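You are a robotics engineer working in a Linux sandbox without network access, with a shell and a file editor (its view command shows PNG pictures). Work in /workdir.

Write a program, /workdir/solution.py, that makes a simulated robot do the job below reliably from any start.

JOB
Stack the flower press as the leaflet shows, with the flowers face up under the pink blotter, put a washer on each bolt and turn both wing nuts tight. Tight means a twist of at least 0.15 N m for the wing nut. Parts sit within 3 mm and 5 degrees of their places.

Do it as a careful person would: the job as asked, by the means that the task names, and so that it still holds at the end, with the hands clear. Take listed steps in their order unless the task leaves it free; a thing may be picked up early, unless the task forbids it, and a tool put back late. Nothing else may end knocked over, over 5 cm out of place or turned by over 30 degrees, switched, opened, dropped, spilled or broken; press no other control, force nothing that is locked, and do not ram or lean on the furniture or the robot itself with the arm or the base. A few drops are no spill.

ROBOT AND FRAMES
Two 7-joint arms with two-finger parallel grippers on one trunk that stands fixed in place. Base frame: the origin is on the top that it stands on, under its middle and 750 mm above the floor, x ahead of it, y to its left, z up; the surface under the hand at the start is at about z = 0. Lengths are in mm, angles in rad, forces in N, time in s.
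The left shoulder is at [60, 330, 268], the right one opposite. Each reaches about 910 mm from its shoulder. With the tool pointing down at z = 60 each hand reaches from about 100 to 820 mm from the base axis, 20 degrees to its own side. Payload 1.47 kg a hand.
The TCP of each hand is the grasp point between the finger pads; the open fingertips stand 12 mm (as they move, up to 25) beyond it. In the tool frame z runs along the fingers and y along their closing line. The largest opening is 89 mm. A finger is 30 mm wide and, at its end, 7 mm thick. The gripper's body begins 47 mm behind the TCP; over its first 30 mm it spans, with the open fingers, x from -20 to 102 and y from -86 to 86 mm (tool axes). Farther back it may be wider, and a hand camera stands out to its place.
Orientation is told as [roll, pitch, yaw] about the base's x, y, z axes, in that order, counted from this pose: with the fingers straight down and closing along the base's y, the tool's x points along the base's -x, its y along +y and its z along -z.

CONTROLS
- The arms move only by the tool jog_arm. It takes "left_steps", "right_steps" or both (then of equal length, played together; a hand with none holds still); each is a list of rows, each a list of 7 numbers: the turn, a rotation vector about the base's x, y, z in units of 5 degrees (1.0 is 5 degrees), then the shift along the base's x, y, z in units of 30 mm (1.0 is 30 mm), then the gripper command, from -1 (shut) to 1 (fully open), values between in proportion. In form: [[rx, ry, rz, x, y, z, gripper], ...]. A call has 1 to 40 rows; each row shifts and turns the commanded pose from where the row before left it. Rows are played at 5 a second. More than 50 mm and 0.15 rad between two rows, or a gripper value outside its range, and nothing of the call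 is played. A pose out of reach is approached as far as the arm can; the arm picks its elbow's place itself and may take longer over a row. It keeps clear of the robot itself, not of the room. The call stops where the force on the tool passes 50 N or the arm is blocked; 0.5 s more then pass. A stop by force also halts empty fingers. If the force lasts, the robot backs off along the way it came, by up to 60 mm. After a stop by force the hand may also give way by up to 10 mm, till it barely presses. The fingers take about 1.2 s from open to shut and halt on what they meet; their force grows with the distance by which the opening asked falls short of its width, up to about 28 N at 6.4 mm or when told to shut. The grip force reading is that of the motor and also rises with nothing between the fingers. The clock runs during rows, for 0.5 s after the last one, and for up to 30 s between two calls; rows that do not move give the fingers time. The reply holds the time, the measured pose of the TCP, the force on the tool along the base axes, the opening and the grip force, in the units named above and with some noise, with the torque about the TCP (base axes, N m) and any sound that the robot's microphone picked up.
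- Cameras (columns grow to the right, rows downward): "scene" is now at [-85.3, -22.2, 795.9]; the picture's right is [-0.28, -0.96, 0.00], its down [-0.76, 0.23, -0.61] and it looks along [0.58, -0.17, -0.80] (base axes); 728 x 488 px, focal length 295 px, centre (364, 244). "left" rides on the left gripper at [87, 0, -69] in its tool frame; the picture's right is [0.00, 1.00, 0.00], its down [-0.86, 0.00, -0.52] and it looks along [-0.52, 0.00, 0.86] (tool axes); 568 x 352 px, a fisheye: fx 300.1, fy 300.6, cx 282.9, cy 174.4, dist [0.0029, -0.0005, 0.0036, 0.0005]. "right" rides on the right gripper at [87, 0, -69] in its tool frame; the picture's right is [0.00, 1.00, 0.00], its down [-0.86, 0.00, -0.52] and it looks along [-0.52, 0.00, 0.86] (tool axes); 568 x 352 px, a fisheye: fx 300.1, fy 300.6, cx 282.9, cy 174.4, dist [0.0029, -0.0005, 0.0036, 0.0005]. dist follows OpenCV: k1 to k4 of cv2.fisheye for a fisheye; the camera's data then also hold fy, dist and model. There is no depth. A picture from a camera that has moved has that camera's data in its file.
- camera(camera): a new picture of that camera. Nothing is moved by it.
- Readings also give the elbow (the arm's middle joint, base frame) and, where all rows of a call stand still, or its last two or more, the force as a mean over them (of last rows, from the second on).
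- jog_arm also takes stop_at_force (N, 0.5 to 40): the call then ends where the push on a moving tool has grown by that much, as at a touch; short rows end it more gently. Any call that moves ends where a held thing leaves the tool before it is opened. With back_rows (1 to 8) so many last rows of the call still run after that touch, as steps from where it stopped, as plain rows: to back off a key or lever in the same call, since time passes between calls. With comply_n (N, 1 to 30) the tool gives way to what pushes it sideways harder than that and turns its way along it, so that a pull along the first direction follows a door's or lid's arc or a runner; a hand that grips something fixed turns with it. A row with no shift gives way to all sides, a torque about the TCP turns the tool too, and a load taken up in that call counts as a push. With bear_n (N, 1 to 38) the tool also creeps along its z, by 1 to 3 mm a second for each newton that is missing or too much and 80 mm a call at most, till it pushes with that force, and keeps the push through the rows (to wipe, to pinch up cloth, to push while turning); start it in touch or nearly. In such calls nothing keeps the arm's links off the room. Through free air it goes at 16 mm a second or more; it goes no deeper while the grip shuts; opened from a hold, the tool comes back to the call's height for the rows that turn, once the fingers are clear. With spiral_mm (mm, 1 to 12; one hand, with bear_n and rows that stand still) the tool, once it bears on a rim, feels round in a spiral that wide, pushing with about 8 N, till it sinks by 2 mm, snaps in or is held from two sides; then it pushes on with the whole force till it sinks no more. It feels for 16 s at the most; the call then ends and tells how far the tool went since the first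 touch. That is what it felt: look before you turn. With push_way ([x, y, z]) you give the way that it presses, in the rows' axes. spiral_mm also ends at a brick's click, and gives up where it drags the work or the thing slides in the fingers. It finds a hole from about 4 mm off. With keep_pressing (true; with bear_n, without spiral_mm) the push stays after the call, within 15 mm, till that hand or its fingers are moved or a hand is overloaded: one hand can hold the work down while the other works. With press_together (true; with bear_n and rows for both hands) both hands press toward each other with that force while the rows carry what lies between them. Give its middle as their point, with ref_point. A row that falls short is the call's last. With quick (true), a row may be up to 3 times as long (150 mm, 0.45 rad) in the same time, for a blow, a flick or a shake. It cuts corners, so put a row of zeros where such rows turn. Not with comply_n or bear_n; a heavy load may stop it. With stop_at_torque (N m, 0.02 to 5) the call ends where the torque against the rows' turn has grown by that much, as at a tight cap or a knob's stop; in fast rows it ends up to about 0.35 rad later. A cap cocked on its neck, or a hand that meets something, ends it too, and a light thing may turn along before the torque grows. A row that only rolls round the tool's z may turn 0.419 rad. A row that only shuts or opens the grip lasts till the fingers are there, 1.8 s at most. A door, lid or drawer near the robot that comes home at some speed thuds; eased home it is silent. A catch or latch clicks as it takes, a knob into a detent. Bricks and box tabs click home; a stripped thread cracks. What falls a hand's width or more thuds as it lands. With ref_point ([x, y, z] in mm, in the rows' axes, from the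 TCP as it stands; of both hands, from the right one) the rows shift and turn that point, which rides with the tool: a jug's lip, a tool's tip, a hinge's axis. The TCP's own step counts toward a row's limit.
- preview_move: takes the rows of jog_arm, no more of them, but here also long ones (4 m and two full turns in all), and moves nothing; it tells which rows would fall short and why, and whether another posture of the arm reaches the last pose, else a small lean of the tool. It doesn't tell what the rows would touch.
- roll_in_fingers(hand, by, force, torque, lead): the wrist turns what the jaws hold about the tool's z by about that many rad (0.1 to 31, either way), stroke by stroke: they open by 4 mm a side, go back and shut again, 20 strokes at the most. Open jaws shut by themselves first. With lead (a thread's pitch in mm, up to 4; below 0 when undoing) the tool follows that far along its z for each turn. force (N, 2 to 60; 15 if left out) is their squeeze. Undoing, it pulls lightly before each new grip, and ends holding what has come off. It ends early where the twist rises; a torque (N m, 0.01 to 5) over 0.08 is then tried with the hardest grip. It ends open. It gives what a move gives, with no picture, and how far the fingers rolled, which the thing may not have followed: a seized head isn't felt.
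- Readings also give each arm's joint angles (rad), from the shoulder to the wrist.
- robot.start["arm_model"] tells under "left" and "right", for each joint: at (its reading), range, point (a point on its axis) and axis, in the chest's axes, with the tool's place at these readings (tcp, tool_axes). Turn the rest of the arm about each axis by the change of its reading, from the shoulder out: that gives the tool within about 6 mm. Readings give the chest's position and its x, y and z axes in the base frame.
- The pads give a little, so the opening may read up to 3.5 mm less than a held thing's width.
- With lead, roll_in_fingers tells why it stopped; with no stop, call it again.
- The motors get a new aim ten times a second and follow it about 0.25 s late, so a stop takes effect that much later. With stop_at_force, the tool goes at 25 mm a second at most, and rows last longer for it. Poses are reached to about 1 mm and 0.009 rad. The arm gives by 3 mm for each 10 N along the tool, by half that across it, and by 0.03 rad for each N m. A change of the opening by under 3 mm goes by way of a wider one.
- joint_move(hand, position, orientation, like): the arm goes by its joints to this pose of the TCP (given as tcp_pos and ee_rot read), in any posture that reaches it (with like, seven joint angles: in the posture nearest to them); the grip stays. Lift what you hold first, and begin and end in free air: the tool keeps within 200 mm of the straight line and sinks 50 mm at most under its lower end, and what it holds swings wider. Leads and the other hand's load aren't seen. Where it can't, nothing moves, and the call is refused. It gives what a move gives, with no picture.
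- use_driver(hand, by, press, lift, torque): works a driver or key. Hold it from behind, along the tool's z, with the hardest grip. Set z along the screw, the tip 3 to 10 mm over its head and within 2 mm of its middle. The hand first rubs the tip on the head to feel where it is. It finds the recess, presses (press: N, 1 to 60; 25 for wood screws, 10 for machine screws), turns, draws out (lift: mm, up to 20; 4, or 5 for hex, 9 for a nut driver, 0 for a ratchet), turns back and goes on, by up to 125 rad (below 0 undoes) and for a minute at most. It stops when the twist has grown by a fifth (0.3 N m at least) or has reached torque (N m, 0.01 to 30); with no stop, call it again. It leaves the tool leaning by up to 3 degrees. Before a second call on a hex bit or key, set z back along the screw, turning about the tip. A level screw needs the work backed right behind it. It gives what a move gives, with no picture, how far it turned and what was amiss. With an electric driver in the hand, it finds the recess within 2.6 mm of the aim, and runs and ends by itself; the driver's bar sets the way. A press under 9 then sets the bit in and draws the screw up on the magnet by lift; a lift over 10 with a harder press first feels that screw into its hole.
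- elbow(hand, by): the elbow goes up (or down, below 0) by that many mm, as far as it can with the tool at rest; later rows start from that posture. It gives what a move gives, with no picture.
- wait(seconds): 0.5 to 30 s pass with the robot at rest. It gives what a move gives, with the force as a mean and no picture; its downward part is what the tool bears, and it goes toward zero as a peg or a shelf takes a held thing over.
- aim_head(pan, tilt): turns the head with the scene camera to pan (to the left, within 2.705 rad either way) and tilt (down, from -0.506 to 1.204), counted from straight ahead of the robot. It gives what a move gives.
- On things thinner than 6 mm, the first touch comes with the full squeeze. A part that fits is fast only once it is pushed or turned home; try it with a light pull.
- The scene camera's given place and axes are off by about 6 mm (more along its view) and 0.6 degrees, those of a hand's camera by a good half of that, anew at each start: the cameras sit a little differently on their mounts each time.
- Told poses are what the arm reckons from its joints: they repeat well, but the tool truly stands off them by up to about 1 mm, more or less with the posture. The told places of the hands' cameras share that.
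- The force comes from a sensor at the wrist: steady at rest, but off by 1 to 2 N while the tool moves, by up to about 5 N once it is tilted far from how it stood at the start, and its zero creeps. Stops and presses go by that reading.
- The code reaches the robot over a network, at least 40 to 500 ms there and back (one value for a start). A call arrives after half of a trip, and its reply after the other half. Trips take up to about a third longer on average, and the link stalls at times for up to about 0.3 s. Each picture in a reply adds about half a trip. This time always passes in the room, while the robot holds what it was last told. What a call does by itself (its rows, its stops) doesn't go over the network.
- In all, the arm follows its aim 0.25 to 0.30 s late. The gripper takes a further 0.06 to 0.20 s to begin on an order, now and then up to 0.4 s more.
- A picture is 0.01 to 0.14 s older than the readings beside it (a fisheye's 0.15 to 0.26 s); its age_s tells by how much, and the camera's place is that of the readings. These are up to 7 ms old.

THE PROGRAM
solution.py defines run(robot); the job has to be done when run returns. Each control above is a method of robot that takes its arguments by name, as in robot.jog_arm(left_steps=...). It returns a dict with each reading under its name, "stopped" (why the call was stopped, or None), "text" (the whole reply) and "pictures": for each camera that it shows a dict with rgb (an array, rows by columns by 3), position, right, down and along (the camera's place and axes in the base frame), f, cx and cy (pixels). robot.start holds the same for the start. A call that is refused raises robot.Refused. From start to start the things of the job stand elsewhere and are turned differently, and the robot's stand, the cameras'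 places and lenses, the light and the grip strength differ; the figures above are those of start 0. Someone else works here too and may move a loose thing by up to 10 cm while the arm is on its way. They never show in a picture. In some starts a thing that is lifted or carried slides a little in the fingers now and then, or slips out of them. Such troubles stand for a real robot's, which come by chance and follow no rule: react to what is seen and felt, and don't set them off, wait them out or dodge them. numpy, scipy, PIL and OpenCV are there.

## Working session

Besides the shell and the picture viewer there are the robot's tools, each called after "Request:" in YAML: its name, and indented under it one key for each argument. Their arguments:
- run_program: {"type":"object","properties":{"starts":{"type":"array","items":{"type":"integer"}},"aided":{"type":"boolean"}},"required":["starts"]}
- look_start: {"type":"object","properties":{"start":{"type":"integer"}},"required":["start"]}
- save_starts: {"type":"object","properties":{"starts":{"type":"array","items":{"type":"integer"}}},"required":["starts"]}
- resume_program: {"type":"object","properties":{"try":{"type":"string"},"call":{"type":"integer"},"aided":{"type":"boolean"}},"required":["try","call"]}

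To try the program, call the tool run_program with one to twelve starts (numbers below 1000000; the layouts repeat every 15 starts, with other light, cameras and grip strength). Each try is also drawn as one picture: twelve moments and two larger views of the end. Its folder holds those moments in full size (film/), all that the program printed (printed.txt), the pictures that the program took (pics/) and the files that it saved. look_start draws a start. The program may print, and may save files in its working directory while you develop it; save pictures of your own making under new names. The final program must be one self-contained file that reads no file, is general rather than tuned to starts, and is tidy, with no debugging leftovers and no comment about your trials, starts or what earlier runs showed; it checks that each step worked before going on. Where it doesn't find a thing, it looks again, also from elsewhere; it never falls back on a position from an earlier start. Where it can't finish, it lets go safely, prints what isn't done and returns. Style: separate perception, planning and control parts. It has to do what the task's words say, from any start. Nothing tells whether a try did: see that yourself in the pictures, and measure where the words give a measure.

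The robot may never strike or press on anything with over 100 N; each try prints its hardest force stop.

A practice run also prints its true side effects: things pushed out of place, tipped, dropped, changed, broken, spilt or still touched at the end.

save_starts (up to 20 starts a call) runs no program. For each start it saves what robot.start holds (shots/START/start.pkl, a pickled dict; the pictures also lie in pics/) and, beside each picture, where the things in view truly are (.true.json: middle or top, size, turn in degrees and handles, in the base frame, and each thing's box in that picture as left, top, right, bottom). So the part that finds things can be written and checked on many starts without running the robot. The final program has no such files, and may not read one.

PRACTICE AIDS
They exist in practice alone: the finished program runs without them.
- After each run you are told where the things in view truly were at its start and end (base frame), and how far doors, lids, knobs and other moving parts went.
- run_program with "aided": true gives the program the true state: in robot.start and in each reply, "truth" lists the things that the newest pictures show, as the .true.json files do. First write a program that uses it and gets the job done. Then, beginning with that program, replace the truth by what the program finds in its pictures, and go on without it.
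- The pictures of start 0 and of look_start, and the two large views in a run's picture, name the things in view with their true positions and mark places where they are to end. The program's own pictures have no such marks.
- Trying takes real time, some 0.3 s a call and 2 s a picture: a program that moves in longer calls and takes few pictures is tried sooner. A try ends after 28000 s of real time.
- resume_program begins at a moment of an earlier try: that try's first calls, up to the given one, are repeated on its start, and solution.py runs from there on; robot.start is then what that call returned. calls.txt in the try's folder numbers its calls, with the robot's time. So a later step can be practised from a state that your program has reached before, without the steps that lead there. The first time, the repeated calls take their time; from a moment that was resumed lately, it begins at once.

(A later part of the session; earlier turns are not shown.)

```bash
cd /workdir && sed -n 1,300p src/20_find.py
```

```text
# ======================================================================================================================
# Perception: finding the things
# ======================================================================================================================

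NEUTRAL_TONE = np.array([0.29, -0.07], np.float32)
BOARD_FACE, MAX_FACES = (149.0, 51.0), 45
TABLE_AREA = ((200.0, -620.0), (700.0, 720.0))


@dataclass(eq=False)
class Part:
    kind: str
    pose: np.ndarray
    score: float = 1.0

    @property
    def is_board(self):
        return self.kind == "base" or self.kind in PLATES

    @property
    def on_edge(self):
        return self.kind == "washer" and tilt_of(self.pose) > np.radians(50)

    def outline(self, eye):
        if self.is_board:
            return plate_outline(self.kind, eye, self.pose[2, :3])
        if self.kind == "nut":
            return nut_outline(eye)
        return standing_washer_outline(eye) if self.on_edge else washer_outline(eye)

    def points(self):
        """Points that stand for the part's body, in the world's frame."""
        if self.kind == "washer":
            return carry(self.pose, np.concatenate([ring(16) * SIZES["washer"][0] / 2 + z * UP for z in (0, 4)]))
        return carry(self.pose, NUT_FILLING[::3] if self.kind == "nut" else box_points(*box_of(self.kind)))


@dataclass(eq=False)
class Press(Part):
    """The base with what has been put on it. Its ends are 1 and -1, after the sign of their x.

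    `sure`: the last close look found it at this pose.
    """
    layers: int = 0
    washers: frozenset = frozenset()
    nuts: frozenset = frozenset()
    sure: bool = False

    @property
    def top_kind(self):
        return LEAFLET_ORDER[self.layers - 1] if self.layers else "base"

    @property
    def height(self):
        return BASE_FACE + sum(SIZES[kind][2] for kind in LEAFLET_ORDER[:self.layers])

    def built_in(self):
        return LEAFLET_ORDER[:self.layers] + ("washer",) * len(self.washers) + ("nut",) * len(self.nuts)

    def foot(self, end):
        """The height from which this end's bolt stands free."""
        return self.height + (SIZES["washer"][2] if end in self.washers else 0)

    def bolt(self, end, z=BOLT_TOP):
        return carry(self.pose, (end * BOLT_X, 0, z))

    def unevenness(self):
        """How far the worst corner is from resting on the mat."""
        return np.abs(carry(self.pose, box_corners(*box_of("base"))[::2])[:, 2] - MAT_TOP).max()

    def lies_flat(self):
        return self.unevenness() < 2.8

    def is_under(self, points, margin=0.0):
        return np.all(np.abs(carry(inverse(self.pose), points)[..., :2]) < np.array(SIZES["base"][:2]) / 2 + margin, -1)

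    def hides(self, eye, points):
        low, high = box_of("base")
        return is_behind(self.pose, (low, (*high[:2], self.height - 1.5)), eye, points)

    def bolts_outline(self, eye, ends=ENDS):
        return sum((bolt_outline(end * BOLT_X, self.foot(end), eye) for end in ends if end not in self.nuts), NO_OUTLINE)

    def face_outline(self, eye):
        return rectangle_outline((*SIZES[self.top_kind][:2], self.height), eye)

    def outline(self, eye):
        return self.face_outline(eye) + self.bolts_outline(eye)

    def points(self):
        low, high = box_of("base")
        pieces = [box_points(low, (*high[:2], self.height))]
        for end in ENDS:
            radius, top = (16, BOLT_TOP + 14) if end in self.nuts else (BOLT_RADIUS, BOLT_TOP)
            pieces.append(box_points((end * BOLT_X - radius, -radius, self.height), (end * BOLT_X + radius, radius, top)))
        return carry(self.pose, np.concatenate(pieces))


@dataclass
class Scene:
    """What lies on the table. `parts` are the loose ones."""
    mat: np.ndarray
    leaflet: np.ndarray
    press: Press
    parts: list

    def press_is_covered(self):
        """Whether a loose plate reaches over the press."""
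        return any(self.press.is_under(part.points()).any() for part in self.parts if part.is_board)

    def holds_whole_kit(self):
        if self.press is None:
            return False
        kinds = self.press.built_in() + tuple(part.kind for part in self.parts)
        return all(kinds.count(kind) >= KIT.count(kind) for kind in KIT)


def greenness(tones):
    return (np.linalg.norm(tones, axis=-1) < 0.15).astype(np.float32)


def greyness(tones):
    return np.clip(1.75 - np.linalg.norm(tones - NEUTRAL_TONE, axis=-1) / 0.11, 0, 1)


def brassiness(tones):
    return np.clip((tones[..., 1] - 0.5 * tones[..., 0] - 0.08) / 0.14, 0, 1)


def level_grid(low, high, z, cell):
    x, y = np.meshgrid(np.arange(low[0], high[0], cell), np.arange(low[1], high[1], cell))
    return np.stack([x, y, np.full_like(x, z)], -1)


def colour_share(views, points, measure):
    """How well each point has a colour, as a mean over the views that show it, and whether any view does."""
    total = count = 0
    for view in views:
        shown = view.sees(points)
        total, count = total + shown * measure(view.sample(view.project(points), view.tones)), count + shown
    return total / np.maximum(count, 1), count > 0


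def peaks(values, floor, spacing):
    """Indices of the local maxima above `floor`, the highest first."""
    found = np.argwhere((values >= cv2.dilate(values, np.ones((spacing, spacing), np.uint8))) & (values > floor))
    return [tuple(index) for index in sorted(found, key=lambda index: -values[tuple(index)])]


def distinct(parts, spacing):
    """The best of each group of parts that lie at one place."""
    kept = []
    for part in sorted(parts, key=lambda part: -part.score):
        if all(apart(part.pose, other.pose) > spacing for other in kept):
            kept.append(part)
    return kept


def lies_about(mat, part):
    return abs(carry(inverse(mat), part.pose[:3, 3])[1]) < MAT_SIZE[1] / 2 + 150


def find_mat(views):
    """The mat's frame, with x across it and away from the robot, or None."""
    grid = level_grid(*TABLE_AREA, MAT_TOP, 3.0)
    green = cv2.morphologyEx((colour_share(views, grid, greenness)[0] > 0.4).astype(np.uint8), cv2.MORPH_OPEN,
                             np.ones((2, 2), np.uint8))
    _, labels, stats, _ = cv2.connectedComponentsWithStats(cv2.dilate(green, np.ones((9, 9), np.uint8)))
    if len(stats) < 2:
        return None
    inside = (labels == 1 + np.argmax(stats[1:, cv2.CC_STAT_AREA])) & (green > 0)
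    centre, sides, degrees = cv2.minAreaRect(grid[inside][:, :2].astype(np.float32))
    if np.abs(np.sort(sides) - np.sort(MAT_SIZE[:2])).max() > 40:
        return None
    yaw = wrap(np.radians(degrees + (90 if sides[0] > sides[1] else 0)), np.pi)
    return fit_outline(views, lambda eye: rectangle_outline(MAT_SIZE, eye), frame(*centre, yaw=yaw), level_slack(5, 0.02)).pose


def find_leaflet(views, mat):
    """The frame in the middle of the leaflet's foot, with x toward the mat and z up the sheet, or None.

    The white margin along the foot is told from the bare table before it and beside it.
    """
    def whiteness(poses, z):
        line = [(0, y, z) for y in np.linspace(-0.5, 0.5, 60) * LEAFLET_WIDTH]
        grey, shown = colour_share(views, np.array([carry(pose, line) for pose in poses]), greyness)
        return np.where(shown, grey, 0.5).mean(1)

    near_edge = mat[0, 3] - MAT_SIZE[0] / 2
    poses = [frame(x, 0, 0, pitch=-LEAFLET_LEAN, yaw=yaw)
             for x in np.arange(near_edge - 140, near_edge + 30, 2) for yaw in np.radians(np.arange(-15, 16))]
    steps = whiteness(poses, 4) - whiteness(poses, -4)
    poses = [poses[np.argmax(steps)] @ frame(y=y) for y in range(-200, 201, 2)]
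    return poses[np.argmax(whiteness(poses, 4) + whiteness(poses, 8))] if steps.max() > 0.2 else None


def rectangles(view, z, sizes):
    """Where rectangles of these sizes show on the level z: (score, pose of the face, size), the best first."""
    cell = 2.0
    middle = view.on_level(view.centre, z)
    half = max(1.1 * np.linalg.norm(middle - view.eye), 170.0)
    grid = level_grid(middle[:2] - half, middle[:2] + half, z, cell)
    pixels = view.project(grid)
    hidden = cv2.erode(view.shows(pixels).astype(np.uint8), np.ones((3, 3), np.uint8)) == 0
    colours = view.sample(pixels) @ EDGE_CHANNELS.T
    slope_x, slope_y = (cv2.Sobel(colours, cv2.CV_32F, *order) / 8 for order in ((1, 0), (0, 1)))
    xx, xy, yy = (np.sum(a * b, 2) for a, b in ((slope_x, slope_x), (slope_x, slope_y), (slope_y, slope_y)))
    shape, angles = hidden.shape[::-1], np.arange(0, 180, 3)
    scores = np.zeros((len(sizes), len(angles)) + hidden.shape, np.float32)
    for turn, angle in enumerate(angles):
        c, s = float(np.cos(np.radians(angle))), float(np.sin(np.radians(angle)))
        along = np.sqrt(np.maximum(c * c * xx + 2 * c * s * xy + s * s * yy, 0))
        across = np.sqrt(np.maximum(xx + yy - along ** 2, 0))
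        straighten = cv2.getRotationMatrix2D((shape[0] / 2, shape[1] / 2), float(angle), 1)
        flanks, ends = (cv2.dilate(cv2.warpAffine(np.where(hidden, 0.4, np.clip((a - 2 * b - 0.5) / 3, 0, 1)), straighten,
                                                  shape), np.ones(kernel, np.uint8))
                        for a, b, kernel in ((across, along, (3, 1)), (along, across, (1, 5))))
        for index, (length, width) in enumerate(np.round(np.array(sizes) / cell).astype(int)):
            long, short = cv2.blur(flanks, (length - 4, 1)), cv2.blur(ends, (1, width - 4))
            sides = [np.roll(long, width // 2, 0), np.roll(long, width // 2 - width, 0),
                     np.roll(short, length // 2, 1), np.roll(short, length // 2 - length, 1)]
            score = (2 * sides[0] + 2 * sides[1] + sides[2] + sides[3] + 2 * np.minimum(sides[0], sides[1])) / 8
            scores[index, turn] = cv2.warpAffine(score, straighten, shape, flags=cv2.WARP_INVERSE_MAP | cv2.INTER_LINEAR)
    found = []
    for size, by_angle in zip(sizes, scores):
        best = by_angle.max(0)
        for at in peaks(best + 0.01 * cv2.blur(best, (5, 5)), 0.62, 9)[:16]:
            yaw = np.radians(angles[np.argmax(by_angle[:, at[0], at[1]])])
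            found.append((float(best[at]), frame(*grid[at], yaw=yaw), size))
    return sorted(found, key=lambda option: -option[0])


def face_kind(views, face):
    """What the colours on a board's upper face say that it is; a bare brown face counts as a spacer."""
    points = carry(face, level_grid((-50, -16), (51, 17), 0.0, 4.0).reshape(-1, 3))
    samples = [view.sample(pixels, view.tones)[view.shows(pixels)] for view in views for pixels in [view.project(points)]]
    tones = max(samples, key=len)
    if len(tones) < 0.3 * len(points) or greenness(tones).mean() > 0.25:
        return None
    red, yellow = np.median(tones, 0)
    printed = np.percentile(tones[:, 0], 95) > red + 0.12
    if yellow < 0.05 and red > 0.46:
        return "pink blotter"
    if printed:
        return "flower blotter" if yellow < 0.05 else "top"
    return "spacer" if yellow > 0.1 else None


def has_bolts(views, face):
    shares = [colour_share(views, carry(face, [(end * BOLT_X, 0, z) for z in range(5, 24, 2)]), greyness)[0].mean()
              for end in ENDS]
    return max(shares) > 0.45


def board_face(eye):
    return rectangle_outline((*BOARD_FACE, 0), eye)


def fit_leaning_face(views, face):
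    """The best fit of a board's face that may lean any way from this level guess."""
    fits = [fit_outline(views, board_face, face @ frame(roll=roll, pitch=pitch), (6, 6, 8, 0.2, 0.15, 0.1), (12, 7, 3))
            for roll, pitch in ((0.3, 0), (-0.3, 0), (0.65, 0), (-0.65, 0), (0, 0.25), (0, -0.25))]
    return max(fits, key=lambda fit: fit.support)


def find_boards(views, levels, leaning=False):
    """The boards whose upper faces lie about on these levels. A brown board with bolts is told as the base."""
    sizes = [(BOARD_FACE[0], BOARD_FACE[1] * share) for share in ((1, 0.86, 0.72) if leaning else (1,))]
    options = [option for view in views for z in levels for option in rectangles(view, z, sizes)]
    faces, tried = [], []
    for _, face, _ in sorted(options, key=lambda option: -option[0]):
        near = [other.score for other in faces if apart(face, other.pose) < 25]
        if len(tried) >= MAX_FACES or len(near) > 3 or max(near, default=0) > 0.8:
            continue
        if any(np.linalg.norm((face - other)[:3, 3]) < 6 for other in tried) or face_kind(views, face) is None:
            continue
        tried.append(face)
        fit = fit_outline(views, board_face, face, (4, 4, 5, 0.05, 0.05, 0.05))
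        if leaning and fit.support < 0.75:
            fit = max(fit, fit_leaning_face(views, face), key=lambda fit: fit.support)
        kind = face_kind(views, fit.pose)
        if kind and fit.support > 0.5:
            faces.append(Part("base" if kind == "spacer" and has_bolts(views, fit.pose) else kind, fit.pose, fit.support))
    boards = []
    for face in distinct(faces, 20):
        board = (Press if face.kind == "base" else Part)(face.kind, face.pose @ frame(z=-SIZES[face.kind][2]))
        if tilt_of(face.pose) < 0.4:
            fit = fit_outline(views, board.outline, board.pose, (2, 2, 3, 0.05, 0.05, 0.03), (3, 2.5, 2))
        else:
            fit = fit_outline(views, board.outline, board.pose, (3, 4, 4, 0.15, 0.05, 0.03))
        if fit.support > 0.55:
            boards.append(Part(face.kind, fit.pose, fit.support))
    return boards


def blobs(views, measure, radius, floor):
    """Points in space at which a spot of a colour, about `radius` wide, shows in the views."""
    maps = []
```

```bash
cd /workdir && sed -n 300,600p src/20_find.py
```

```text
    maps = []
    for view in views:
        spread = 0.6 * radius * view.focal[0] / (1.15 * view.eye[2])
        mask = measure(view.tones) * view.clear
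        maps.append(cv2.GaussianBlur(mask, (0, 0), spread) - cv2.GaussianBlur(mask, (0, 0), 2.5 * spread))
    heights = np.arange(0.0, 72.0)
    spots = []
    for view, values in zip(views, maps):
        for row, column in peaks(values, floor, 9)[:12]:
            line = np.array([view.on_level((column, row), z) for z in heights])
            total = count = 0
            for other, other_values in zip(views, maps):
                shown = other.sees(line)
                total, count = total + shown * other.sample(other.project(line), other_values), count + shown
            scores = total / (count + 0.3) - 1e-4 * np.abs(heights - 14)
            point = line[np.argmax(scores)]
            if scores.max() > 0.7 * floor and np.all((TABLE_AREA[0] < point[:2]) & (point[:2] < TABLE_AREA[1])):
                spots.append(Part("spot", frame(*point), float(scores.max())))
    return distinct(spots, 1.6 * radius)


def find_washers(views):
    washers = []
    for spot in blobs(views, greyness, 9.0, 0.2):
        fit = fit_outline(views, washer_outline, shifted(spot.pose, dz=-3), (2, 2, 4, 0.1, 0.1, 1e-5), (5, 3, 2.5, 2))
        face = carry(fit.pose, ring(12) * 6 + SIZES["washer"][2] * UP)
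        if fit.support > 0.5 and colour_share(views, face, greyness)[0].mean() > 0.6:
            washers.append(Part("washer", fit.pose, fit.support))
    return distinct(washers, 12)


def fit_standing_washer(views, top):
    """A washer on its edge whose highest point is about here. Its faces mirror the ground; its upper rim is grey."""
    diameter, _, height = SIZES["washer"]
    rim = ring(9, 0.8, np.pi - 0.8) * diameter / 2 + height / 2 * UP
    beside = np.concatenate([rim + way * height * 1.3 * UP for way in (-1, 1)] + [rim[[0, -1]] * (2.4, 0.5, 1)])
    washers = []
    for roll, yaw in np.radians([*product([90], range(0, 180, 20)), *product([60], range(0, 360, 30))]):
        start = frame(*top, roll=roll, yaw=yaw) @ frame(0, 1.5 - diameter / 2, -height / 2)
        fit = fit_outline(views, standing_washer_outline, start, (1.5, 3, 1.5, 0.04, 0.2, 1e-5), (4, 3, 2.5, 2))
        on_rim, around = (colour_share(views, carry(fit.pose, points), greyness)[0].mean() for points in (rim, beside))
        washers.append(Part("washer", fit.pose, (fit.support + on_rim - around) / 2))
    return max(washers, key=lambda washer: washer.score)


def find_standing_washers(views, mat, press):
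    bolts = [frame(*press.bolt(end)) for end in ENDS] if press else []
    washers = [fit_standing_washer(views, spot.pose[:3, 3]) for spot in blobs(views, greyness, 6.0, 0.2)
               if lies_about(mat, spot) and all(apart(spot.pose, bolt) > 5.5 for bolt in bolts)]
    return [washer for washer in washers if washer.score > 0.52]


def nut_filling():
    """Points that fill a wing nut."""
    points = np.mgrid[-16.2:17:1.2, -6:7:1.2, 0.4:17:1.2].reshape(3, -1).T
    radius = np.hypot(points[:, 0], points[:, 1])
    outline = np.array(WING_OUTLINE, np.float32)
    in_hub = (radius > NUT_HOLE) & (radius < HUB_RADIUS) & (points[:, 2] < HUB_HEIGHT)
    in_wing = np.array([cv2.pointPolygonTest(outline, (abs(x), z), False) >= 0 for x, _, z in points.tolist()])
    return points[in_hub | (in_wing & (np.abs(points[:, 1]) < WING_THICKNESS / 2))]


def all_turns():
    """Rotations spread over all ways in which a wing nut can lie."""
    turns = []
    for tilt in np.radians(np.arange(0, 181, 18)):
        for way in np.linspace(0, np.pi, max(1, round(10 * np.sin(tilt))), endpoint=False):
            turns += [Rotation.from_euler("zyz", [way, tilt, yaw]).as_matrix() for yaw in np.radians(np.arange(0, 360, 15))]
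    return np.array(turns)


NUT_FILLING, NUT_TURNS = nut_filling(), all_turns()
NUT_MIDDLE = np.array([0.0, 0.0, 7.0])


def nut_overlaps(views, middle, turns):
    """How well the silhouettes of a nut at `middle`, turned in each of these ways, cover the brass in the views."""
    cell, count = 1.5, 30
    ticks = (np.arange(count) + 0.5 - count / 2) * cell
    common = either = 0
    for view in views:
        sight = unit(middle - view.eye)
        right = unit(np.cross(view.pose[:3, 1], sight))
        axes = np.stack([right, np.cross(sight, right)], 1)
        points = middle + np.stack(np.meshgrid(ticks, ticks), -1).reshape(-1, 2) @ axes.T
        shown = view.sees(points + 12 * unit(view.eye - points)).astype(np.float32)
        brass = brassiness(view.sample(view.project(points), view.tones)) * shown
        cells = ((NUT_FILLING - NUT_MIDDLE) @ (turns.transpose(0, 2, 1) @ axes) / cell + count / 2).astype(int)
        covered = np.zeros((len(turns), count * count), np.float32)
        covered[np.arange(len(turns))[:, None], cells[..., 1] * count + cells[..., 0]] = 1
        common, either = common + covered @ brass, either + covered @ (shown - brass) + brass.sum()
    return common / np.maximum(either, 1)


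def nut_pose(middle, turn):
    pose = frame(*middle)
    pose[:3, :3] = turn
    return pose @ frame(*-NUT_MIDDLE)


def find_nuts(views):
    """The nuts, with their rough poses."""
    nuts = []
    for spot in blobs(views, brassiness, 11.0, 0.2):
        overlaps = nut_overlaps(views, spot.pose[:3, 3], NUT_TURNS) + 0.05 * NUT_TURNS[:, 2, 2]
        if overlaps.max() > 0.35:
            nuts.append(Part("nut", nut_pose(spot.pose[:3, 3], NUT_TURNS[np.argmax(overlaps)]), float(overlaps.max())))
    return nuts


def best_nut_middle(views, middle):
    """The place near this one at which a nut, however it lies, covers the brass best."""
    for step in (5, 5, 4, 3, 3, 2):
        places = middle + step * np.concatenate([np.zeros((1, 3)), np.eye(3), -np.eye(3)])
        middle = max(places, key=lambda place: nut_overlaps(views, place, NUT_TURNS[::2]).max())
    return middle


def fit_nut(views, middle):
    """The exact pose of a nut from close views: the likeliest ways of lying are fitted and compared."""
    overlaps = nut_overlaps(views, middle, NUT_TURNS)
    starts = [NUT_TURNS[np.argmax(overlaps + NUT_TURNS[:, 2, 2] * 10)]]
    for turn in NUT_TURNS[np.argsort(-overlaps)[:60]]:
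        relative = np.abs((np.array(starts).transpose(0, 2, 1) @ turn)[:, 0, 0]), np.array(starts)[:, :, 2] @ turn[:, 2]
        if len(starts) < 7 and np.minimum(*relative).max() < np.cos(0.5):
            starts.append(turn)
    nuts = []
    for turn in starts:
        fit = fit_outline(views, nut_outline, nut_pose(middle, turn), (2, 2, 2, 0.2, 0.2, 0.2), (7, 5, 3, 2.5, 2))
        overlap = nut_overlaps(views, carry(fit.pose, NUT_MIDDLE), fit.pose[None, :3, :3])[0]
        nuts.append(Part("nut", fit.pose, (fit.support + overlap) / 2))
    return max(nuts, key=lambda nut: nut.score)


def press_among(boards, before):
    """The press, and the boards that are not its upper face. A press that has not moved is kept as it was known."""
    on_top = "base" if before is None or before.top_kind == "spacer" else before.top_kind
    press, loose = before, []
    for board in boards:
        face = board.pose @ frame(z=SIZES[board.kind][2])
        if board.kind != on_top:
            kind = "spacer" if board.kind == "base" else board.kind
            loose.append(Part(kind, face @ frame(z=-SIZES[kind][2]), board.score))
        elif before is None:
            press = Press("base", face @ frame(z=-BASE_FACE))
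        elif not before.sure:
            askew = abs(wrap(yaw_of(face) - yaw_of(before.pose), np.pi))
            if apart(face, before.pose) > 6 or askew > 0.08 or not before.lies_flat():
                press = replace(before, pose=facing_as(face, before.pose) @ frame(z=-before.height))
    return press, loose


def without_surplus(parts, press):
    """The parts less the doubtful ones that the kit cannot hold."""
    built_in = press.built_in() if press else ()
    kept = []
    for part in sorted(parts, key=lambda part: -part.score):
        count = built_in.count(part.kind) + sum(other.kind == part.kind for other in kept)
        if part.score > 0.75 or count < KIT.count(part.kind):
            kept.append(part)
    return kept


def read_scene(views, before, thorough=False):
    """Everything on the table. What the views do not show of the mat, the leaflet and the press is kept from before."""
    views = [view.copy() for view in views]
    mat = find_mat(views)
    if mat is None and before is None:
        return None
    mat = before.mat if mat is None else mat
    leaflet = find_leaflet(views, mat)
    if leaflet is not None:
        for view in views:
            view.hide(leaflet, [((0, -LEAFLET_WIDTH / 2, z), (0, LEAFLET_WIDTH / 2, z + 50)) for z in range(0, 250, 50)])
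    elif before is not None:
        leaflet = before.leaflet
    press = before.press if before else None
    levels = [18.0] + ([MAT_TOP + press.height] if press and press.layers > 1 else [])
    press, parts = press_among(find_boards(views, (14.0, 30.0, 46.0, 62.0) if thorough else levels, thorough), press)
    for view in views:
        view.screen = press
        for part in parts + ([press] if press else []):
            if getattr(part, "top_kind", part.kind) == "flower blotter":
                low, high = box_of("flower blotter")
                view.hide(part.pose, [(low, (*high[:2], getattr(part, "height", high[2])))])
    washers = distinct(find_washers(views) + (find_standing_washers(views, mat, press) if thorough else []), 12)
    for small, ends in ((washers, press.washers if press else ()), (find_nuts(views), press.nuts if press else ())):
        parts += [part for part in small if all(apart(part.pose, frame(*press.bolt(end))) > 12 for end in ends)]
    parts = [part for part in parts if lies_about(mat, part)]
    return Scene(mat, leaflet, press, without_surplus(parts, press))


def straightened(views, part, tolerance, height_slack):
    """The part fitted once more as level, if its length rises by less than `tolerance`."""
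    if tilt_of(part.pose) * SIZES[part.kind][0] > tolerance:
        return part
    slack = (1, 1, height_slack, 1e-5, 1e-5, 1e-5 if part.kind == "washer" else 0.03)
    return replace(part, pose=fit_outline(views, part.outline, levelled(part.pose), slack, (3, 2)).pose)


def fit_part(views, part):
    """A part with its exact pose from close views, or None if it is not about where it was."""
    if part.kind == "nut":
        middles = [carry(nut.pose, NUT_MIDDLE) for nut in find_nuts(views) if apart(nut.pose, part.pose) < 25]
        found = fit_nut(views, middles[0]) if middles else None
        if found and found.score < 0.72:
            others = [fit_nut(views, best_nut_middle(views, start)) for start in (middles[0], part.points().mean(0))]
            found = max([found, *others], key=lambda nut: nut.score)
    elif part.on_edge:
        found = fit_standing_washer(views, max(part.points(), key=lambda point: point[2]))
    else:
        slack = (3, 3, 3, 0.15, 0.15, 1e-5) if part.kind == "washer" else (3, 3, 3, 0.05, 0.05, 0.05)
        fit = fit_outline(views, part.outline, part.pose, slack)
        found = replace(part, pose=fit.pose, score=fit.support)
    if found is None or found.score < 0.55:
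        return None
    return straightened(views, found, 5.0 if part.kind == "nut" else 3.0, 1.0)


def fit_level_plate(view, plate):
    """A plate's fit in one view of a camera whose place is known only roughly."""
    starts = [levelled(plate.pose) @ frame(x, y) for x, y in product((0, -9, 9), repeat=2)]
    fits = [fit_outline([view], plate.outline, start, (10, 10, 10, 0.01, 0.01, 0.1), (12, 6, 3, 2)) for start in starts]
    return max(fits, key=lambda fit: fit.support)


def fit_held(view, part, hand):
    """A part between the fingers of a hand at the pose `hand`, followed if it has slid or swung, or None."""
    steady = {"washer": (1.5, 1.5, 0.2, 0.02, 0.02, 1e-5), "nut": (1, 2, 0.5, 0.08, 0.03, 0.05)}.get(
        part.kind, (2, 1, 1.5, 0.03, 0.05, 0.03))
    fit = fit_outline([view], part.outline, part.pose, steady, (6, 3, 2.5, 2))
    if fit.support < 0.76 or apart(fit.pose, part.pose) > 2:
        loose = np.maximum(steady, (2, 2, 2, 0.05, 0.05, 0)) * (1, 1, 1, 2, 2, 1)
        starts = [turned(shifted(part.pose, *(hand[:3, :3] @ (along, 0, down))), part.pose[:3, 3], hand[:3, 1] * swing)
                  for along, down, swing in product((0, -7, 7), (0, -4), (0, -0.2, 0.2))]
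        slid = max((fit_outline([view], part.outline, start, loose) for start in starts), key=lambda fit: fit.support)
        fit = slid if slid.support > fit.support + 0.12 else fit
    if fit.support < 0.5:
        return None
    return straightened([view], replace(part, pose=fit.pose, score=fit.support), 2.5, 0.2)


def fit_bolts(views, press, ends):
    """The press's pose from its bolts alone, or None."""
    fit = fit_outline(views, lambda eye: press.bolts_outline(eye, ends), levelled(press.pose, MAT_TOP),
                      level_slack(2, 0.02 if len(ends) > 1 else 1e-5), (7, 5, 3, 2.5, 2))
    return fit.pose if fit.support > 0.5 and fit.seen > 12 else None


def fit_seated_nut(views, press, end):
    """The pose of the nut that sits upright on this end's bolt, or None."""
    turns = np.array([frame(yaw=yaw)[:3, :3] for yaw in np.radians(np.arange(0, 180, 6))])
    fits = []
    for z in np.linspace(press.height + SIZES["washer"][2], BOLT_TOP - 3, 4):
        middle = press.bolt(end, z + NUT_MIDDLE[2])
        overlaps = nut_overlaps(views, middle, turns)
        if overlaps.max() > 0.15:
            start = nut_pose(middle, turns[np.argmax(overlaps)])
            fits.append(fit_outline(views, nut_outline, start, (2, 2, 2, 1e-5, 1e-5, 0.1), (7, 5, 3, 2.5, 2)))
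    fits = [fit for fit in fits if fit.support > 0.5 and apart(fit.pose, frame(*press.bolt(end))) < 4.5]
    return max(fits, key=lambda fit: fit.support).pose if fits else None


def read_press(views, press):
    """The press from close views, with one layer more if they show one, or None if it is not flat on the mat there."""
    before = levelled(press.pose, MAT_TOP)
    faces = [face for _, face, _ in rectangles(views[0], MAT_TOP + press.height, [BOARD_FACE])]
    starts = [before] + [at_height(facing_as(face, before), MAT_TOP) for face in faces if apart(face, before) < 40][:2]
    options = []
    for layers, start in product(range(press.layers, min(press.layers + 1, len(LEAFLET_ORDER)) + 1), starts):
        option = replace(press, layers=layers, sure=True)
        fit = fit_outline(views, option.face_outline, start, (3, 3, 3, 0.01, 0.02, 0.05))
        option.pose = fit.pose
        kind = face_kind(views, option.pose @ frame(z=option.height))
        if kind == (option.top_kind if layers else "spacer") and fit.support > 0.55 and option.lies_flat():
            level = fit_outline(views, option.face_outline, levelled(fit.pose, MAT_TOP), level_slack(2, 0.03), (3, 2))
            option.score = (fit.support + level.support - 0.15 * option.unevenness()) / 2
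            options.append(option)
    if not options:
        return None
    found = max(options, key=lambda option: option.score)
    found.pose = fit_outline(views, found.outline, levelled(found.pose, MAT_TOP), level_slack(1, 0.02), (3, 2)).pose
    if found.layers == len(LEAFLET_ORDER):
        found.nuts = frozenset(end for end in ENDS if fit_seated_nut(views, found, end) is not None)
        rings = {end: found.bolt(end, found.height + SIZES["washer"][2]) + ring(24) * 7.0 for end in ENDS}
        found.washers |= {end for end in ENDS if colour_share(views, rings[end], greyness)[0].mean() > 0.6}
    return found
```

```bash
cd /workdir && cat src/30_plan.py
```

```text
# ======================================================================================================================
# Planning
# ======================================================================================================================

SHOULDER = np.array([60.0, 330.0])
CAMERA_PLACE = np.array([-87.0, 0.0, 69.0])
FOREARM, WRIST_OFFSET, WRIST_HEIGHT, FARTHEST_ELBOW = 351.0, 76.0, 247.0, (135.0, 533.0)
REACH_BY_WRIST_HEIGHT, WRIST_SPREAD = ((200.0, 240.0), (560.0, 700.0)), 480.0
WRIST_RANGE, MAX_TILT, MAX_INWARD_LEAN = np.radians([150, 60, 32])
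APPROACH, GROUND_GAP, FINGERTIPS = 24.0, 0.7, (15.0, 7.0)
SAFE_FROM_FLIPPING, UPSIDE_DOWN = np.radians([40, 146])
WORK_PLACE = (-30.0, 0.0)
THREADING_TURN = np.radians(250)


def middle_yaw(side, pose):
    """The yaw at which the wrist of this arm (1 left, -1 right) is in the middle of its range."""
    x, y = pose[:2, 3] - SHOULDER * (1, side)
    return side * np.pi + float(np.arctan2(y, x))


def coordinates(side, pose):
    """Position, roll, pitch and yaw, with the yaw counted so that a straight way stays in the wrist's range."""
    roll, pitch, yaw = Rotation.from_matrix(pose[:3, :3]).as_euler("xyz")
    middle = middle_yaw(side, pose)
    return np.concatenate([pose[:3, 3], [roll, pitch, middle + wrap(yaw - middle)]])


def unfolding(side, pose):
    """How far a hand has to shift away from its shoulder, lest the upper arm lean back against the wall."""
    wrist = carry(pose, (0, 0, WRIST_HEIGHT))
    outward = wrist[:2] - SHOULDER * (1, side)
    behind, height = FARTHEST_ELBOW
    least = np.sqrt(max(FOREARM ** 2 - (height - wrist[2]) ** 2, 0)) - behind + WRIST_OFFSET
    return unit(outward) * max(least - np.linalg.norm(outward), 0)


def strain(side, pose):
    """A cost for an awkward pose of the hand; infinite where the arm is not to go."""
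    twist = abs(wrap(yaw_of(pose) - middle_yaw(side, pose)))
    wrist = carry(pose, (0, 0, WRIST_HEIGHT))
    outward = wrist[:2] - SHOULDER * (1, side)
    stretch = np.linalg.norm(outward)
    if twist > WRIST_RANGE or tilt_of(pose) > MAX_TILT + 1e-3:
        return np.inf
    if stretch > np.interp(wrist[2], *REACH_BY_WRIST_HEIGHT) or abs(wrist[1]) > WRIST_SPREAD:
        return np.inf
    if -pose[:2, 2] @ outward / stretch > np.sin(MAX_INWARD_LEAN) or unfolding(side, pose @ frame(z=APPROACH)).any():
        return np.inf
    return 0.5 * twist ** 2 + 0.05 * max(stretch - 640, 0) + 3 * tilt_of(pose)


def camera_pose(x, y, z, pitch=np.radians(22), yaw=np.pi):
    """The pose of a hand whose camera is at this place; unless told otherwise, on the side away from the robot."""
    return frame(x, y, z, pitch=pitch, yaw=yaw) @ frame(*-CAMERA_PLACE)


def survey_poses(side, second_round, aside):
    """Two poses from which a hand looks over its half of the table, shifted outward by `aside`."""
    if second_round:
        return [camera_pose(x, side * (y + aside), 280, np.radians(pitch), -side * np.pi / 2)
                for x, y, pitch in ((385, 385, 10), (345, 150, 0))]
    return [camera_pose(490, side * (y + aside), 330) for y in (270, 70)]


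def close_poses(side, part, screen):
    """Two poses from which a hand sees a part past its fingers and past the screen."""
    ahead, aside, height = (8, 50, 140) if part.is_board else (20, 40, 112)
    body = part.points()

    def cost(pose):
        hidden = screen.hides(carry(pose, CAMERA_PLACE), body).mean() if screen else 0
        return 10 * max(hidden - 0.1, 0) + abs(wrap(yaw_of(pose) - np.pi)) + 0.1 * min(strain(side, pose), 5)

    poses = sorted((frame(*part.pose[:2, 3], height, yaw=np.pi + turn) @ frame(ahead, way * aside)
                    for turn in np.radians([0, -45, 45, -90, 90]) for way in (-1, 1)), key=cost)
    eyes = [carry(pose, CAMERA_PLACE) for pose in poses]
    return [poses[0], next(pose for pose, eye in zip(poses, eyes) if np.linalg.norm(eye - eyes[0]) > 55)]


def calibration_poses(side, plate):
    """Views of a plate from three sides and two heights."""
    across = wrap(yaw_of(plate) - np.pi / 2, np.pi)
    return [frame(*plate[:2, 3], z, yaw=across + side * quarters * np.pi / 2) @ frame(ahead, aside)
            for quarters, z, ahead, aside in ((1, 150, 0, 0), (1, 95, 0, 55), (1, 95, 0, -55), (2, 92, 20, 0), (3, 92, 0, 0))]


def lies_on_rails(part, mat):
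    place = carry(inverse(mat), part.pose[:3, 3])[:2]
    return part.kind in PLATES and np.linalg.norm(place - np.array(PLATE_SEATS), axis=1).min() < 14


class Obstacles:
    """The things of a scene as a cloud of points."""

    def __init__(self, scene, without=None):
        self.mat = scene.mat
        self.press = scene.press if scene.press is not without else None
        half = np.array(MAT_SIZE) / 2
        rim = box_points((-half[0], -half[1], MAT_TOP), (half[0], half[1], MAT_TOP))
        fixed = [rim[np.any(np.abs(rim[:, :2]) == half[:2], 1)]] + [box_points(*box) for box in MAT_FIXTURES]
        things = [carry(scene.mat, np.concatenate(fixed))]
        things += [part.points() for part in [scene.press, *scene.parts] if part is not None and part is not without]
        self.top = max(points[:, 2].max() for points in things)
        if scene.leaflet is not None:
            reach = LEAFLET_WIDTH / 2 + 12
            things.append(carry(scene.leaflet, box_points((4, -reach, 0), (4, reach, LEAFLET_LENGTH), 9)))
        self.points = np.unique(np.concatenate(things), axis=0)

    def ground(self, points):
        on_mat = np.all(np.abs(carry(inverse(self.mat), points)[..., :2]) < np.array(MAT_SIZE[:2]) / 2 + 1, -1)
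        return np.where(on_mat, MAT_TOP, 0.0)

    def over_ground(self, pose, boxes):
        """How far the lowest corner of the boxes is above the table, the mat or the press."""
        corners = carry(pose, np.concatenate([box_corners(*box) for box in boxes]))
        floor = self.ground(corners)
        if self.press and self.press.lies_flat():
            floor = np.where(self.press.is_under(corners), MAT_TOP + self.press.height, floor)
        return float(np.min(corners[:, 2] - floor))

    def clearance(self, pose, boxes, enough, above=-1.0):
        """The distance from the boxes to the nearest point higher than `above`, counted up to `enough`."""
        local = (self.points[self.points[:, 2] > above] - pose[:3, 3]) @ pose[:3, :3]
        low, high = np.array(boxes, float).transpose(1, 0, 2)
        near = local[np.all((local > low.min(0) - enough) & (local < high.max(0) + enough), 1)][:, None]
        gaps = np.linalg.norm(np.maximum(np.maximum(low - near, near - high), 0), axis=2)
        return float(gaps.min(initial=enough))


def cheapest(options, further_cost, count=6):
    """The best few of (cost, option) pairs, with a further cost that is worked out only where it can matter."""
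    best = []
    for cost, option in sorted(options, key=lambda pair: pair[0]):
        if cost == np.inf or (len(best) == count and cost > best[-1][0]):
            break
        total = cost + further_cost(option)
        if total < np.inf:
            best = sorted(best + [(total, option)], key=lambda pair: pair[0])[:count]
    return best


def crowding(clearance, least, enough):
    return np.inf if clearance < least else 20 * ((enough - clearance) / enough) ** 2


@dataclass
class Grip:
    """A place for the pads on a part: a frame between them, with y along their closing line.

    The fingertips should pass its origin by `depth`; their closing line may be off by up to the angle `slip`.
    """
    cost: float
    pose: np.ndarray
    width: float
    depth: float
    least_depth: float
    slip: float


@dataclass
class Grasp:
    """A pose of the hand in the part's frame. `on_ground`: the fingertips go down as far as the ground lets them."""
    pose: np.ndarray
    width: float
    opening: float
    on_ground: bool
    square: bool


def grips_of(kind):
    """A nut is taken by its wing tips, its hub or the faces of a wing; other parts across their width."""
    length, width, height = SIZES[kind]
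    if kind == "nut":
        return [Grip(0, frame(z=12, yaw=np.pi / 2), length, 9.0, 0.8, 0.36),
                Grip(14, frame(z=6), 2 * HUB_RADIUS, 5.0, 2.4, 0.3),
                *(Grip(12, frame(end * 12.5, 0, 12.5), WING_THICKNESS, 5.0, 1.5, 0.0) for end in ENDS)]
    if kind == "washer":
        return [Grip(0, frame(z=height, yaw=yaw), width, height + 5, 2.4, 0.5) for yaw in np.arange(12) * np.pi / 12]
    depth = height - 2 if kind == "base" else height + 6
    return [Grip(abs(x) / 3, frame(x, 0, height), width, depth, 2.4, 0.33)
            for x in (0, -12, 12, -24, 24, -38, 38, -52, 52)]


def hand_turns(grip):
    """Ways to turn the hand on a grip: closing along it or nearer to level, and leaning about that line."""
    across, up = grip.pose[:3, 1], grip.pose[:3, 2]
    if up[2] > 0.9999:
        leans = np.radians([0] if grip.width > 40 else [0, -15, 15, -30, 30])
        return [(grip.pose @ frame(pitch=lean))[:3, :3] for lean in leans]
    turns, rise = [], np.arcsin(across[2])
    eased = rise - np.clip(rise, -grip.slip, grip.slip)
    flatter = unit(across * (1, 1, 0)) * np.cos(eased) + UP * np.sin(eased)
    for line in [across] + ([flatter] if abs(rise - eased) > 0.1 and (not eased or grip.width > 40) else []):
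        ahead = unit(np.cross(line, UP))
        upright = np.stack([ahead, line, np.cross(ahead, line)], 1)
        leans = [np.arctan2(up @ ahead, up @ upright[:, 2]), *np.radians(np.arange(-60, 61, 15))]
        turns += [upright @ frame(pitch=lean)[:3, :3] for lean in leans]
    return turns


def meets_grip_first(body, pose, width):
    """Whether no point of the body stands in the way of pads that close to this width."""
    x, y, z = carry(inverse(pose), body).T
    return not np.any((np.abs(x) < 16) & (z > -finger_length(width) - 1) & (np.abs(y) > width / 2 + 0.8))


def leftover_tilt(grasp_pose):
    """How far from upright a part so held must be let go; the hand can lean less toward its camera than away."""
    return max(tilt_of(grasp_pose) - np.radians(56 if grasp_pose[2, 0] < 0 else 36), 0)


def toppling_cost(kind, tilt):
    """A cost for letting go of a part at this tilt: it may not come to lie upright, or may stay upside down."""
    if tilt < np.radians(35 if kind == "nut" else 65):
        return 30 * tilt
    return 70 if tilt < UPSIDE_DOWN else 130


def grasps_on(obstacles, side, part, grip):
    """The ways to set the hand on a grip that is given in the world's frame, as (cost, grasp)."""
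    alongs = (0,) if grip.width > 40 else (0, -5, 5, -10, 10, -12.5, 12.5)
    for turn, flip, along, shallower in product(hand_turns(grip), (0, np.pi), alongs, (0, 3, 6)):
        pose = grip.pose.copy()
        pose[:3, :3] = turn
        pose = pose @ frame(along, 0, finger_length(grip.width) - grip.depth + shallower, yaw=flip)
        cost = strain(side, pose)
        if cost == np.inf:
            continue
        lift = max(GROUND_GAP - obstacles.over_ground(pose, finger_boxes(grip.width)[:2]), 0) / pose[2, 2]
        if grip.depth - shallower - lift < grip.least_depth or (shallower and lift):
            continue
        askew, slip = angle_between(turn[:, 2], grip.pose[:3, 2]), angle_between(turn[:, 1], grip.pose[:3, 1])
        square = askew < 0.05 and grip.cost < 10 and abs(along) < 6
        cost += grip.cost + 0.5 * abs(along) + 1.2 * (shallower + lift)
        local = inverse(part.pose) @ pose @ frame(z=lift)
        if not square:
            cost += 12 + 8 * askew + 20 * slip + min(toppling_cost(part.kind, leftover_tilt(local)), 45)
        for extra, room in ((0, 13), (2, 9), (5, 6)):
            yield cost + extra, Grasp(local, grip.width * np.cos(slip), grip.width + room, lift > 0, square)


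def is_near(pose, other):
    return apart(pose, other) < 15 and np.abs(pose - other)[:3, :3].max() < 0.35


def plan_grasps(obstacles, side, part, misses=()):
    """The best grasps of a part for one hand, as (cost, grasp), leaving out poses near those that have missed."""
    body = part.points()

    def further_cost(grasp):
        pose, boxes = part.pose @ grasp.pose, gripper_boxes(grasp.opening)
        if any(is_near(pose, miss) for miss in misses):
            return np.inf
        if obstacles.over_ground(pose, boxes[2:]) < 2 or not meets_grip_first(body, pose, grasp.width + 3 * (grasp.width > 8)):
            return np.inf
        ways = ((pose, boxes), (pose, finger_boxes(grasp.width)), (pose @ frame(z=APPROACH / 2), boxes),
                (pose @ frame(z=APPROACH), boxes))
        tips = carry(pose, np.concatenate([box_corners(*box) for box in ways[1][1]]))[:, 2].min()
        above = tips - 0.3 if grasp.on_ground else -1
        return crowding(min(obstacles.clearance(*way, 5.0, above) for way in ways), 0.6, 5.0)

    grips = [replace(grip, pose=part.pose @ grip.pose) for grip in grips_of(part.kind)]
    return cheapest([option for grip in grips for option in grasps_on(obstacles, side, part, grip)], further_cost)


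def is_wedged_by_press(scene, part, misses):
    """Whether a washer or a nut lies close by the press, and the press can be taken away from it."""
    middle = part.points().mean(0)
    if part.is_board or scene.press.is_under(middle) or not scene.press.is_under(middle, 33):
        return False
    return any(plan_grasps(Obstacles(scene, scene.press), side, scene.press, misses) for side in (1, -1))


def outlook(obstacles, side, part, way, distance):
    """A cost for the place to which a push takes a part: how hard it is to grasp there, and what is in its way."""
    box, lowest = box_of(part.kind), part.points()[:, 2].min()
    places = [shifted(part.pose, *(way * distance * share)) for share in (0.35, 0.7, 1)]
    stays_leaning = part.is_board and tilt_of(part.pose) > 0.15
    if stays_leaning and part.pose[:3, 2] @ way > 0.7 * np.sin(tilt_of(part.pose)):
        places[-1], stays_leaning = levelled(places[-1], float(obstacles.ground(places[-1][:3, 3]))), False
    shrunk = np.add(box[0], 1.5), np.subtract(box[1], 1.5)
    blocked = sum(obstacles.clearance(place, [shrunk], 1.0, above=lowest + 1) == 0 for place in places)
    grasps = plan_grasps(obstacles, side, replace(part, pose=places[-1]))
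    room = obstacles.clearance(places[-1], [box], 30.0, above=lowest + 1)
    drops = obstacles.ground(places[-1][:3, 3]) < obstacles.ground(part.pose[:3, 3])
    if places[-1][0, 3] > max(TABLE_EDGE - 50, part.pose[0, 3]):
        return np.inf
    return min([80] + [cost for cost, _ in grasps]) + crowding(room, 0, 30.0) + 25 * (blocked + stays_leaning) + 15 * drops


def push_tracks(obstacles, side, part, way, distance):
    """Tracks on which the shut fingers, just above what is under them, meet a part: (cost, (first pose, last pose))."""
    track = frame(*part.points().mean(0)[:2], yaw=np.arctan2(way[1], way[0]))
    body, others = carry(inverse(track), part.points()), carry(inverse(track), obstacles.points)
    for quarters, aside, gap in product(range(4), (0, -6, 6, -12, 12, -20, 20, -35, 35), (2.5, 9)):
        half_length, half_width = FINGERTIPS[::-1] if quarters % 2 else FINGERTIPS
        met = body[np.abs(body[:, 1] - aside) < half_width - 2]
        if len(met) < 10:
            continue
        edge = met[:, 0].min()
        first = track @ frame(edge - gap - half_length, aside, yaw=quarters * np.pi / 2)
        last = shifted(first, *(way * (gap + distance)))
        under = ((np.abs(others[:, 1] - aside) < half_width + 1) & (others[:, 0] < edge + distance + 1)
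                 & (others[:, 0] > edge - gap - 2 * half_length - 1))
        floor = others[under, 2].max(initial=obstacles.ground(np.array([first[:3, 3], last[:3, 3]])).max())
        if met[met[:, 0] < edge + 5, 2].max() > floor + 2.5:
            first, last = (at_height(pose, floor + GROUND_GAP + finger_length(0.0)) for pose in (first, last))
            lever = max(abs(aside) + 6 - half_width, 0) / np.ptp(body[:, 1])
            yield strain(side, first) + 0.1 * abs(aside) + 80 * lever + 0.15 * distance, (first, last)


def plan_pushes(scene, side, part, misses):
    """The best pushes that bring a part to where it can be grasped, as (cost, (first pose, last pose))."""
    obstacles, everything, boxes = Obstacles(scene, part), Obstacles(scene), gripper_boxes(0.0)
    if part.is_board:
        axes = (0, 1) if tilt_of(part.pose) < SAFE_FROM_FLIPPING else (0,)
        ways = [sign * unit(part.pose[:3, axis] * (1, 1, 0)) for axis in axes for sign in (1, -1)]
    else:
        ways = ring(8, yaw_of(scene.press.pose) - np.pi / 8, yaw_of(scene.press.pose) + np.pi * 15 / 8)
    options = []
    for way, distance in product(ways, (16, 28, 45, 62) if part.is_board else (25, 50)):
        tracks = list(push_tracks(obstacles, side, part, way, distance))
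        prospect = outlook(obstacles, side, part, way, distance) if tracks else np.inf
        options += [(cost + prospect, track) for cost, track in tracks]

    def further_cost(track):
        first, last = track
        tips = first[2, 3] - finger_length(0.0)
        rooms = [everything.clearance(shifted(first, dz=up), boxes, 5.0, above=tips) for up in (0, 12, 24)]
        rooms += [obstacles.clearance(shifted(first, *shift), boxes, 5.0, above=tips)
                  for shift in np.linspace(0, last[:3, 3] - first[:3, 3], 5)]
        return crowding(min(rooms), 0.8, 5.0) + 25 * sum(is_near(first, miss) for miss in misses)

    return cheapest(options, further_cost)


def work_room(obstacles, press):
    """How crowded the room is that the hands need around a press at this pose."""
    low, high = box_of("base")
    fingers = obstacles.clearance(press, [(low, (*high[:2], 60))], 44.0, above=press[2, 3] + 0.5)
    cameras = obstacles.clearance(press, [((-170, -104, 118), (170, 104, 180))], 24.0)
    return 3 * crowding(fingers, 3, 44.0) + crowding(cameras, 0, 24.0)


def lies_fit_for_work(scene):
    """Whether the press lies flat in the middle of the mat with one end toward each arm."""
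    x, y = carry(inverse(scene.mat), scene.press.pose[:3, 3])[:2]
    askew = wrap(yaw_of(scene.press.pose) - yaw_of(scene.mat) - np.pi / 2, np.pi)
    return scene.press.lies_flat() and -100 < x < -10 and abs(y) < 45 and abs(askew) < 0.2


def resting_places(obstacles, scene, load, start):
    """Where a part may be put down, as (cost, pose): the press where it is built, a plate on rails, others on the mat."""
    if load.kind == "base":
        places = [(0.04 * np.hypot(x - WORK_PLACE[0], y - WORK_PLACE[1]), scene.mat @ frame(x, y, MAT_TOP, yaw=np.pi / 2))
                  for x in range(-90, -14, 5) for y in range(-30, 31, 10)]
        uneven = 0 if scene.press.lies_flat() else 0.5
        places = [(cost + work_room(obstacles, pose) + uneven * max(55 - apart(pose, scene.press.pose), 0), pose)
                  for cost, pose in places]
        return [(cost, pose @ frame(yaw=yaw)) for cost, pose in places for yaw in (0, np.pi)]
    if load.kind in PLATES:
        spots = [scene.mat @ frame(x, y, PLATE_REST, yaw=np.pi / 2) for x, y in PLATE_SEATS]
        yaws, box = (0, np.pi), box_of(load.kind)
    else:
        spots = [scene.mat @ frame(x, y, MAT_TOP) for x in range(-75, 76, 25) for y in range(-250, 251, 25)]
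        spots = [spot for spot in spots if not scene.press.is_under(spot[:3, 3], 45)]
        yaws, box = np.radians(np.arange(0, 360, 30)), ((-12, -12, 0), (12, 12, 17))
    places = [(crowding(obstacles.clearance(spot, [box], 30.0, above=spot[2, 3] + 0.5), 4, 30.0) + 0.02 * apart(spot, start), spot)
              for spot in spots]
    return [(cost, spot @ frame(yaw=yaw)) for cost, spot in sorted(places, key=lambda pair: pair[0])[:12] for yaw in yaws]


def righting_cost(obstacles, pose):
    """How hard it will be to lean a hand far over the top of a part that topples from this pose."""
    hand = frame(*pose[:2, 3], 35, pitch=MAX_TILT, yaw=np.arctan2(pose[1, 2], pose[0, 2]))
    room = obstacles.clearance(hand, gripper_boxes(45.0), 12.0)
    return min(min(strain(side, hand) for side in (1, -1)) + crowding(room, 0, 12.0), 40)


def plan_put_downs(scene, side, load, opening, start):
    """The best poses of a hand for letting go of its load, with the load as level as the hand can make it."""
    obstacles = Obstacles(scene, scene.press if load.kind == "base" else None)
    boxes = gripper_boxes(opening + 10)
    options = []
    for cost, place in resting_places(obstacles, scene, load, start):
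        level = place @ inverse(load.pose)
        for short in np.arange(0, max(tilt_of(level), 0.01), 0.08):
            pose = turned(level, place[:3, 3], unit(np.cross(level[:3, 2], UP)) * short)
            pose = shifted(pose, dz=place[2, 3] - replace(load, pose=pose @ load.pose).points()[:, 2].min())
            drop = max(GROUND_GAP - obstacles.over_ground(pose, boxes), 0)
            trouble = strain(side, pose) + toppling_cost(load.kind, short) + 1.5 * drop
            options.append((cost + trouble, shifted(pose, dz=drop)))

    def further_cost(pose):
        topples = toppling_cost(load.kind, tilt_of(pose @ load.pose)) >= 70
        righting = righting_cost(obstacles, pose @ load.pose) if topples else 0
        return crowding(obstacles.clearance(pose, boxes, 5.0), 0.6, 5.0) + righting

    return cheapest(options, further_cost)


def plan_way(obstacles, side, start, goal, boxes):
    """Poses that lead up, across above all things and clear of the leaflet, and down."""
    corners = np.concatenate([box_corners(*box) for box in boxes])
    hanging = max(-(corners @ pose[2, :3]).min() for pose in (start, goal))
    for height in np.arange(obstacles.top + hanging + 8, 380, 15):
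        ends = [at_height(pose, max(pose[2, 3], height)) for pose in (start, goal)]
        way = np.linspace(coordinates(side, ends[0]), coordinates(side, ends[1]), 25)[1:-1]
        if all(obstacles.clearance(frame(*station), boxes, 15.0, above=obstacles.top) >= 12 for station in way):
            break
    return [*ends, goal]


def holding_pose(press, end):
    """Where a hand grips the press at this end, leaning outward so that the other hand has room at the far bolt."""
    return press.pose @ frame(yaw=0 if end > 0 else np.pi) @ frame(72, 0, 28, pitch=np.radians(60))


def is_easy_to_hold(press):
    """Whether each hand can grip its end of the press without its wrist coming close to the shoulder."""
    wrists = {side: carry(holding_pose(press, side), (0, 0, WRIST_HEIGHT)) for side in (1, -1)}
    return all(np.linalg.norm(wrist[:2] - SHOULDER * (1, side)) > 335 for side, wrist in wrists.items())


def threading_pose(side, press, load, end):
    """The pose of a plate (`end` 0), a washer or a nut just above the bolt tips, turned to suit the wrist."""
    point = press.bolt(end, BOLT_TOP + 3)
    if end == 0:
        poses = [frame(*point, yaw=yaw_of(press.pose) + half) for half in (0, np.pi)]
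        return min(poses, key=lambda pose: strain(side, pose @ inverse(load.pose)))
    wound_up = THREADING_TURN / 2 if load.kind == "nut" else 0
    return frame(*point, yaw=middle_yaw(side, frame(*point)) + wound_up + yaw_of(load.pose))


def sighting_poses(press, target, load, end):
    """Two poses from which the camera sees the bolts past the load that is to go on them."""
    yaw = yaw_of(target @ inverse(load.pose))
    height = press.bolt(end)[2] + 14 - load.pose[2, 3]
    if end == 0:
        near = 1 if np.cos(yaw - yaw_of(press.pose)) < 0 else -1
        return [frame(*press.bolt(way * near)[:2], height, yaw=yaw) @ frame(50, way * 45) for way in (1, -1)]
    return [frame(*press.bolt(end)[:2], height, yaw=yaw) @ frame(50, way * 25) for way in (1, -1)]
```

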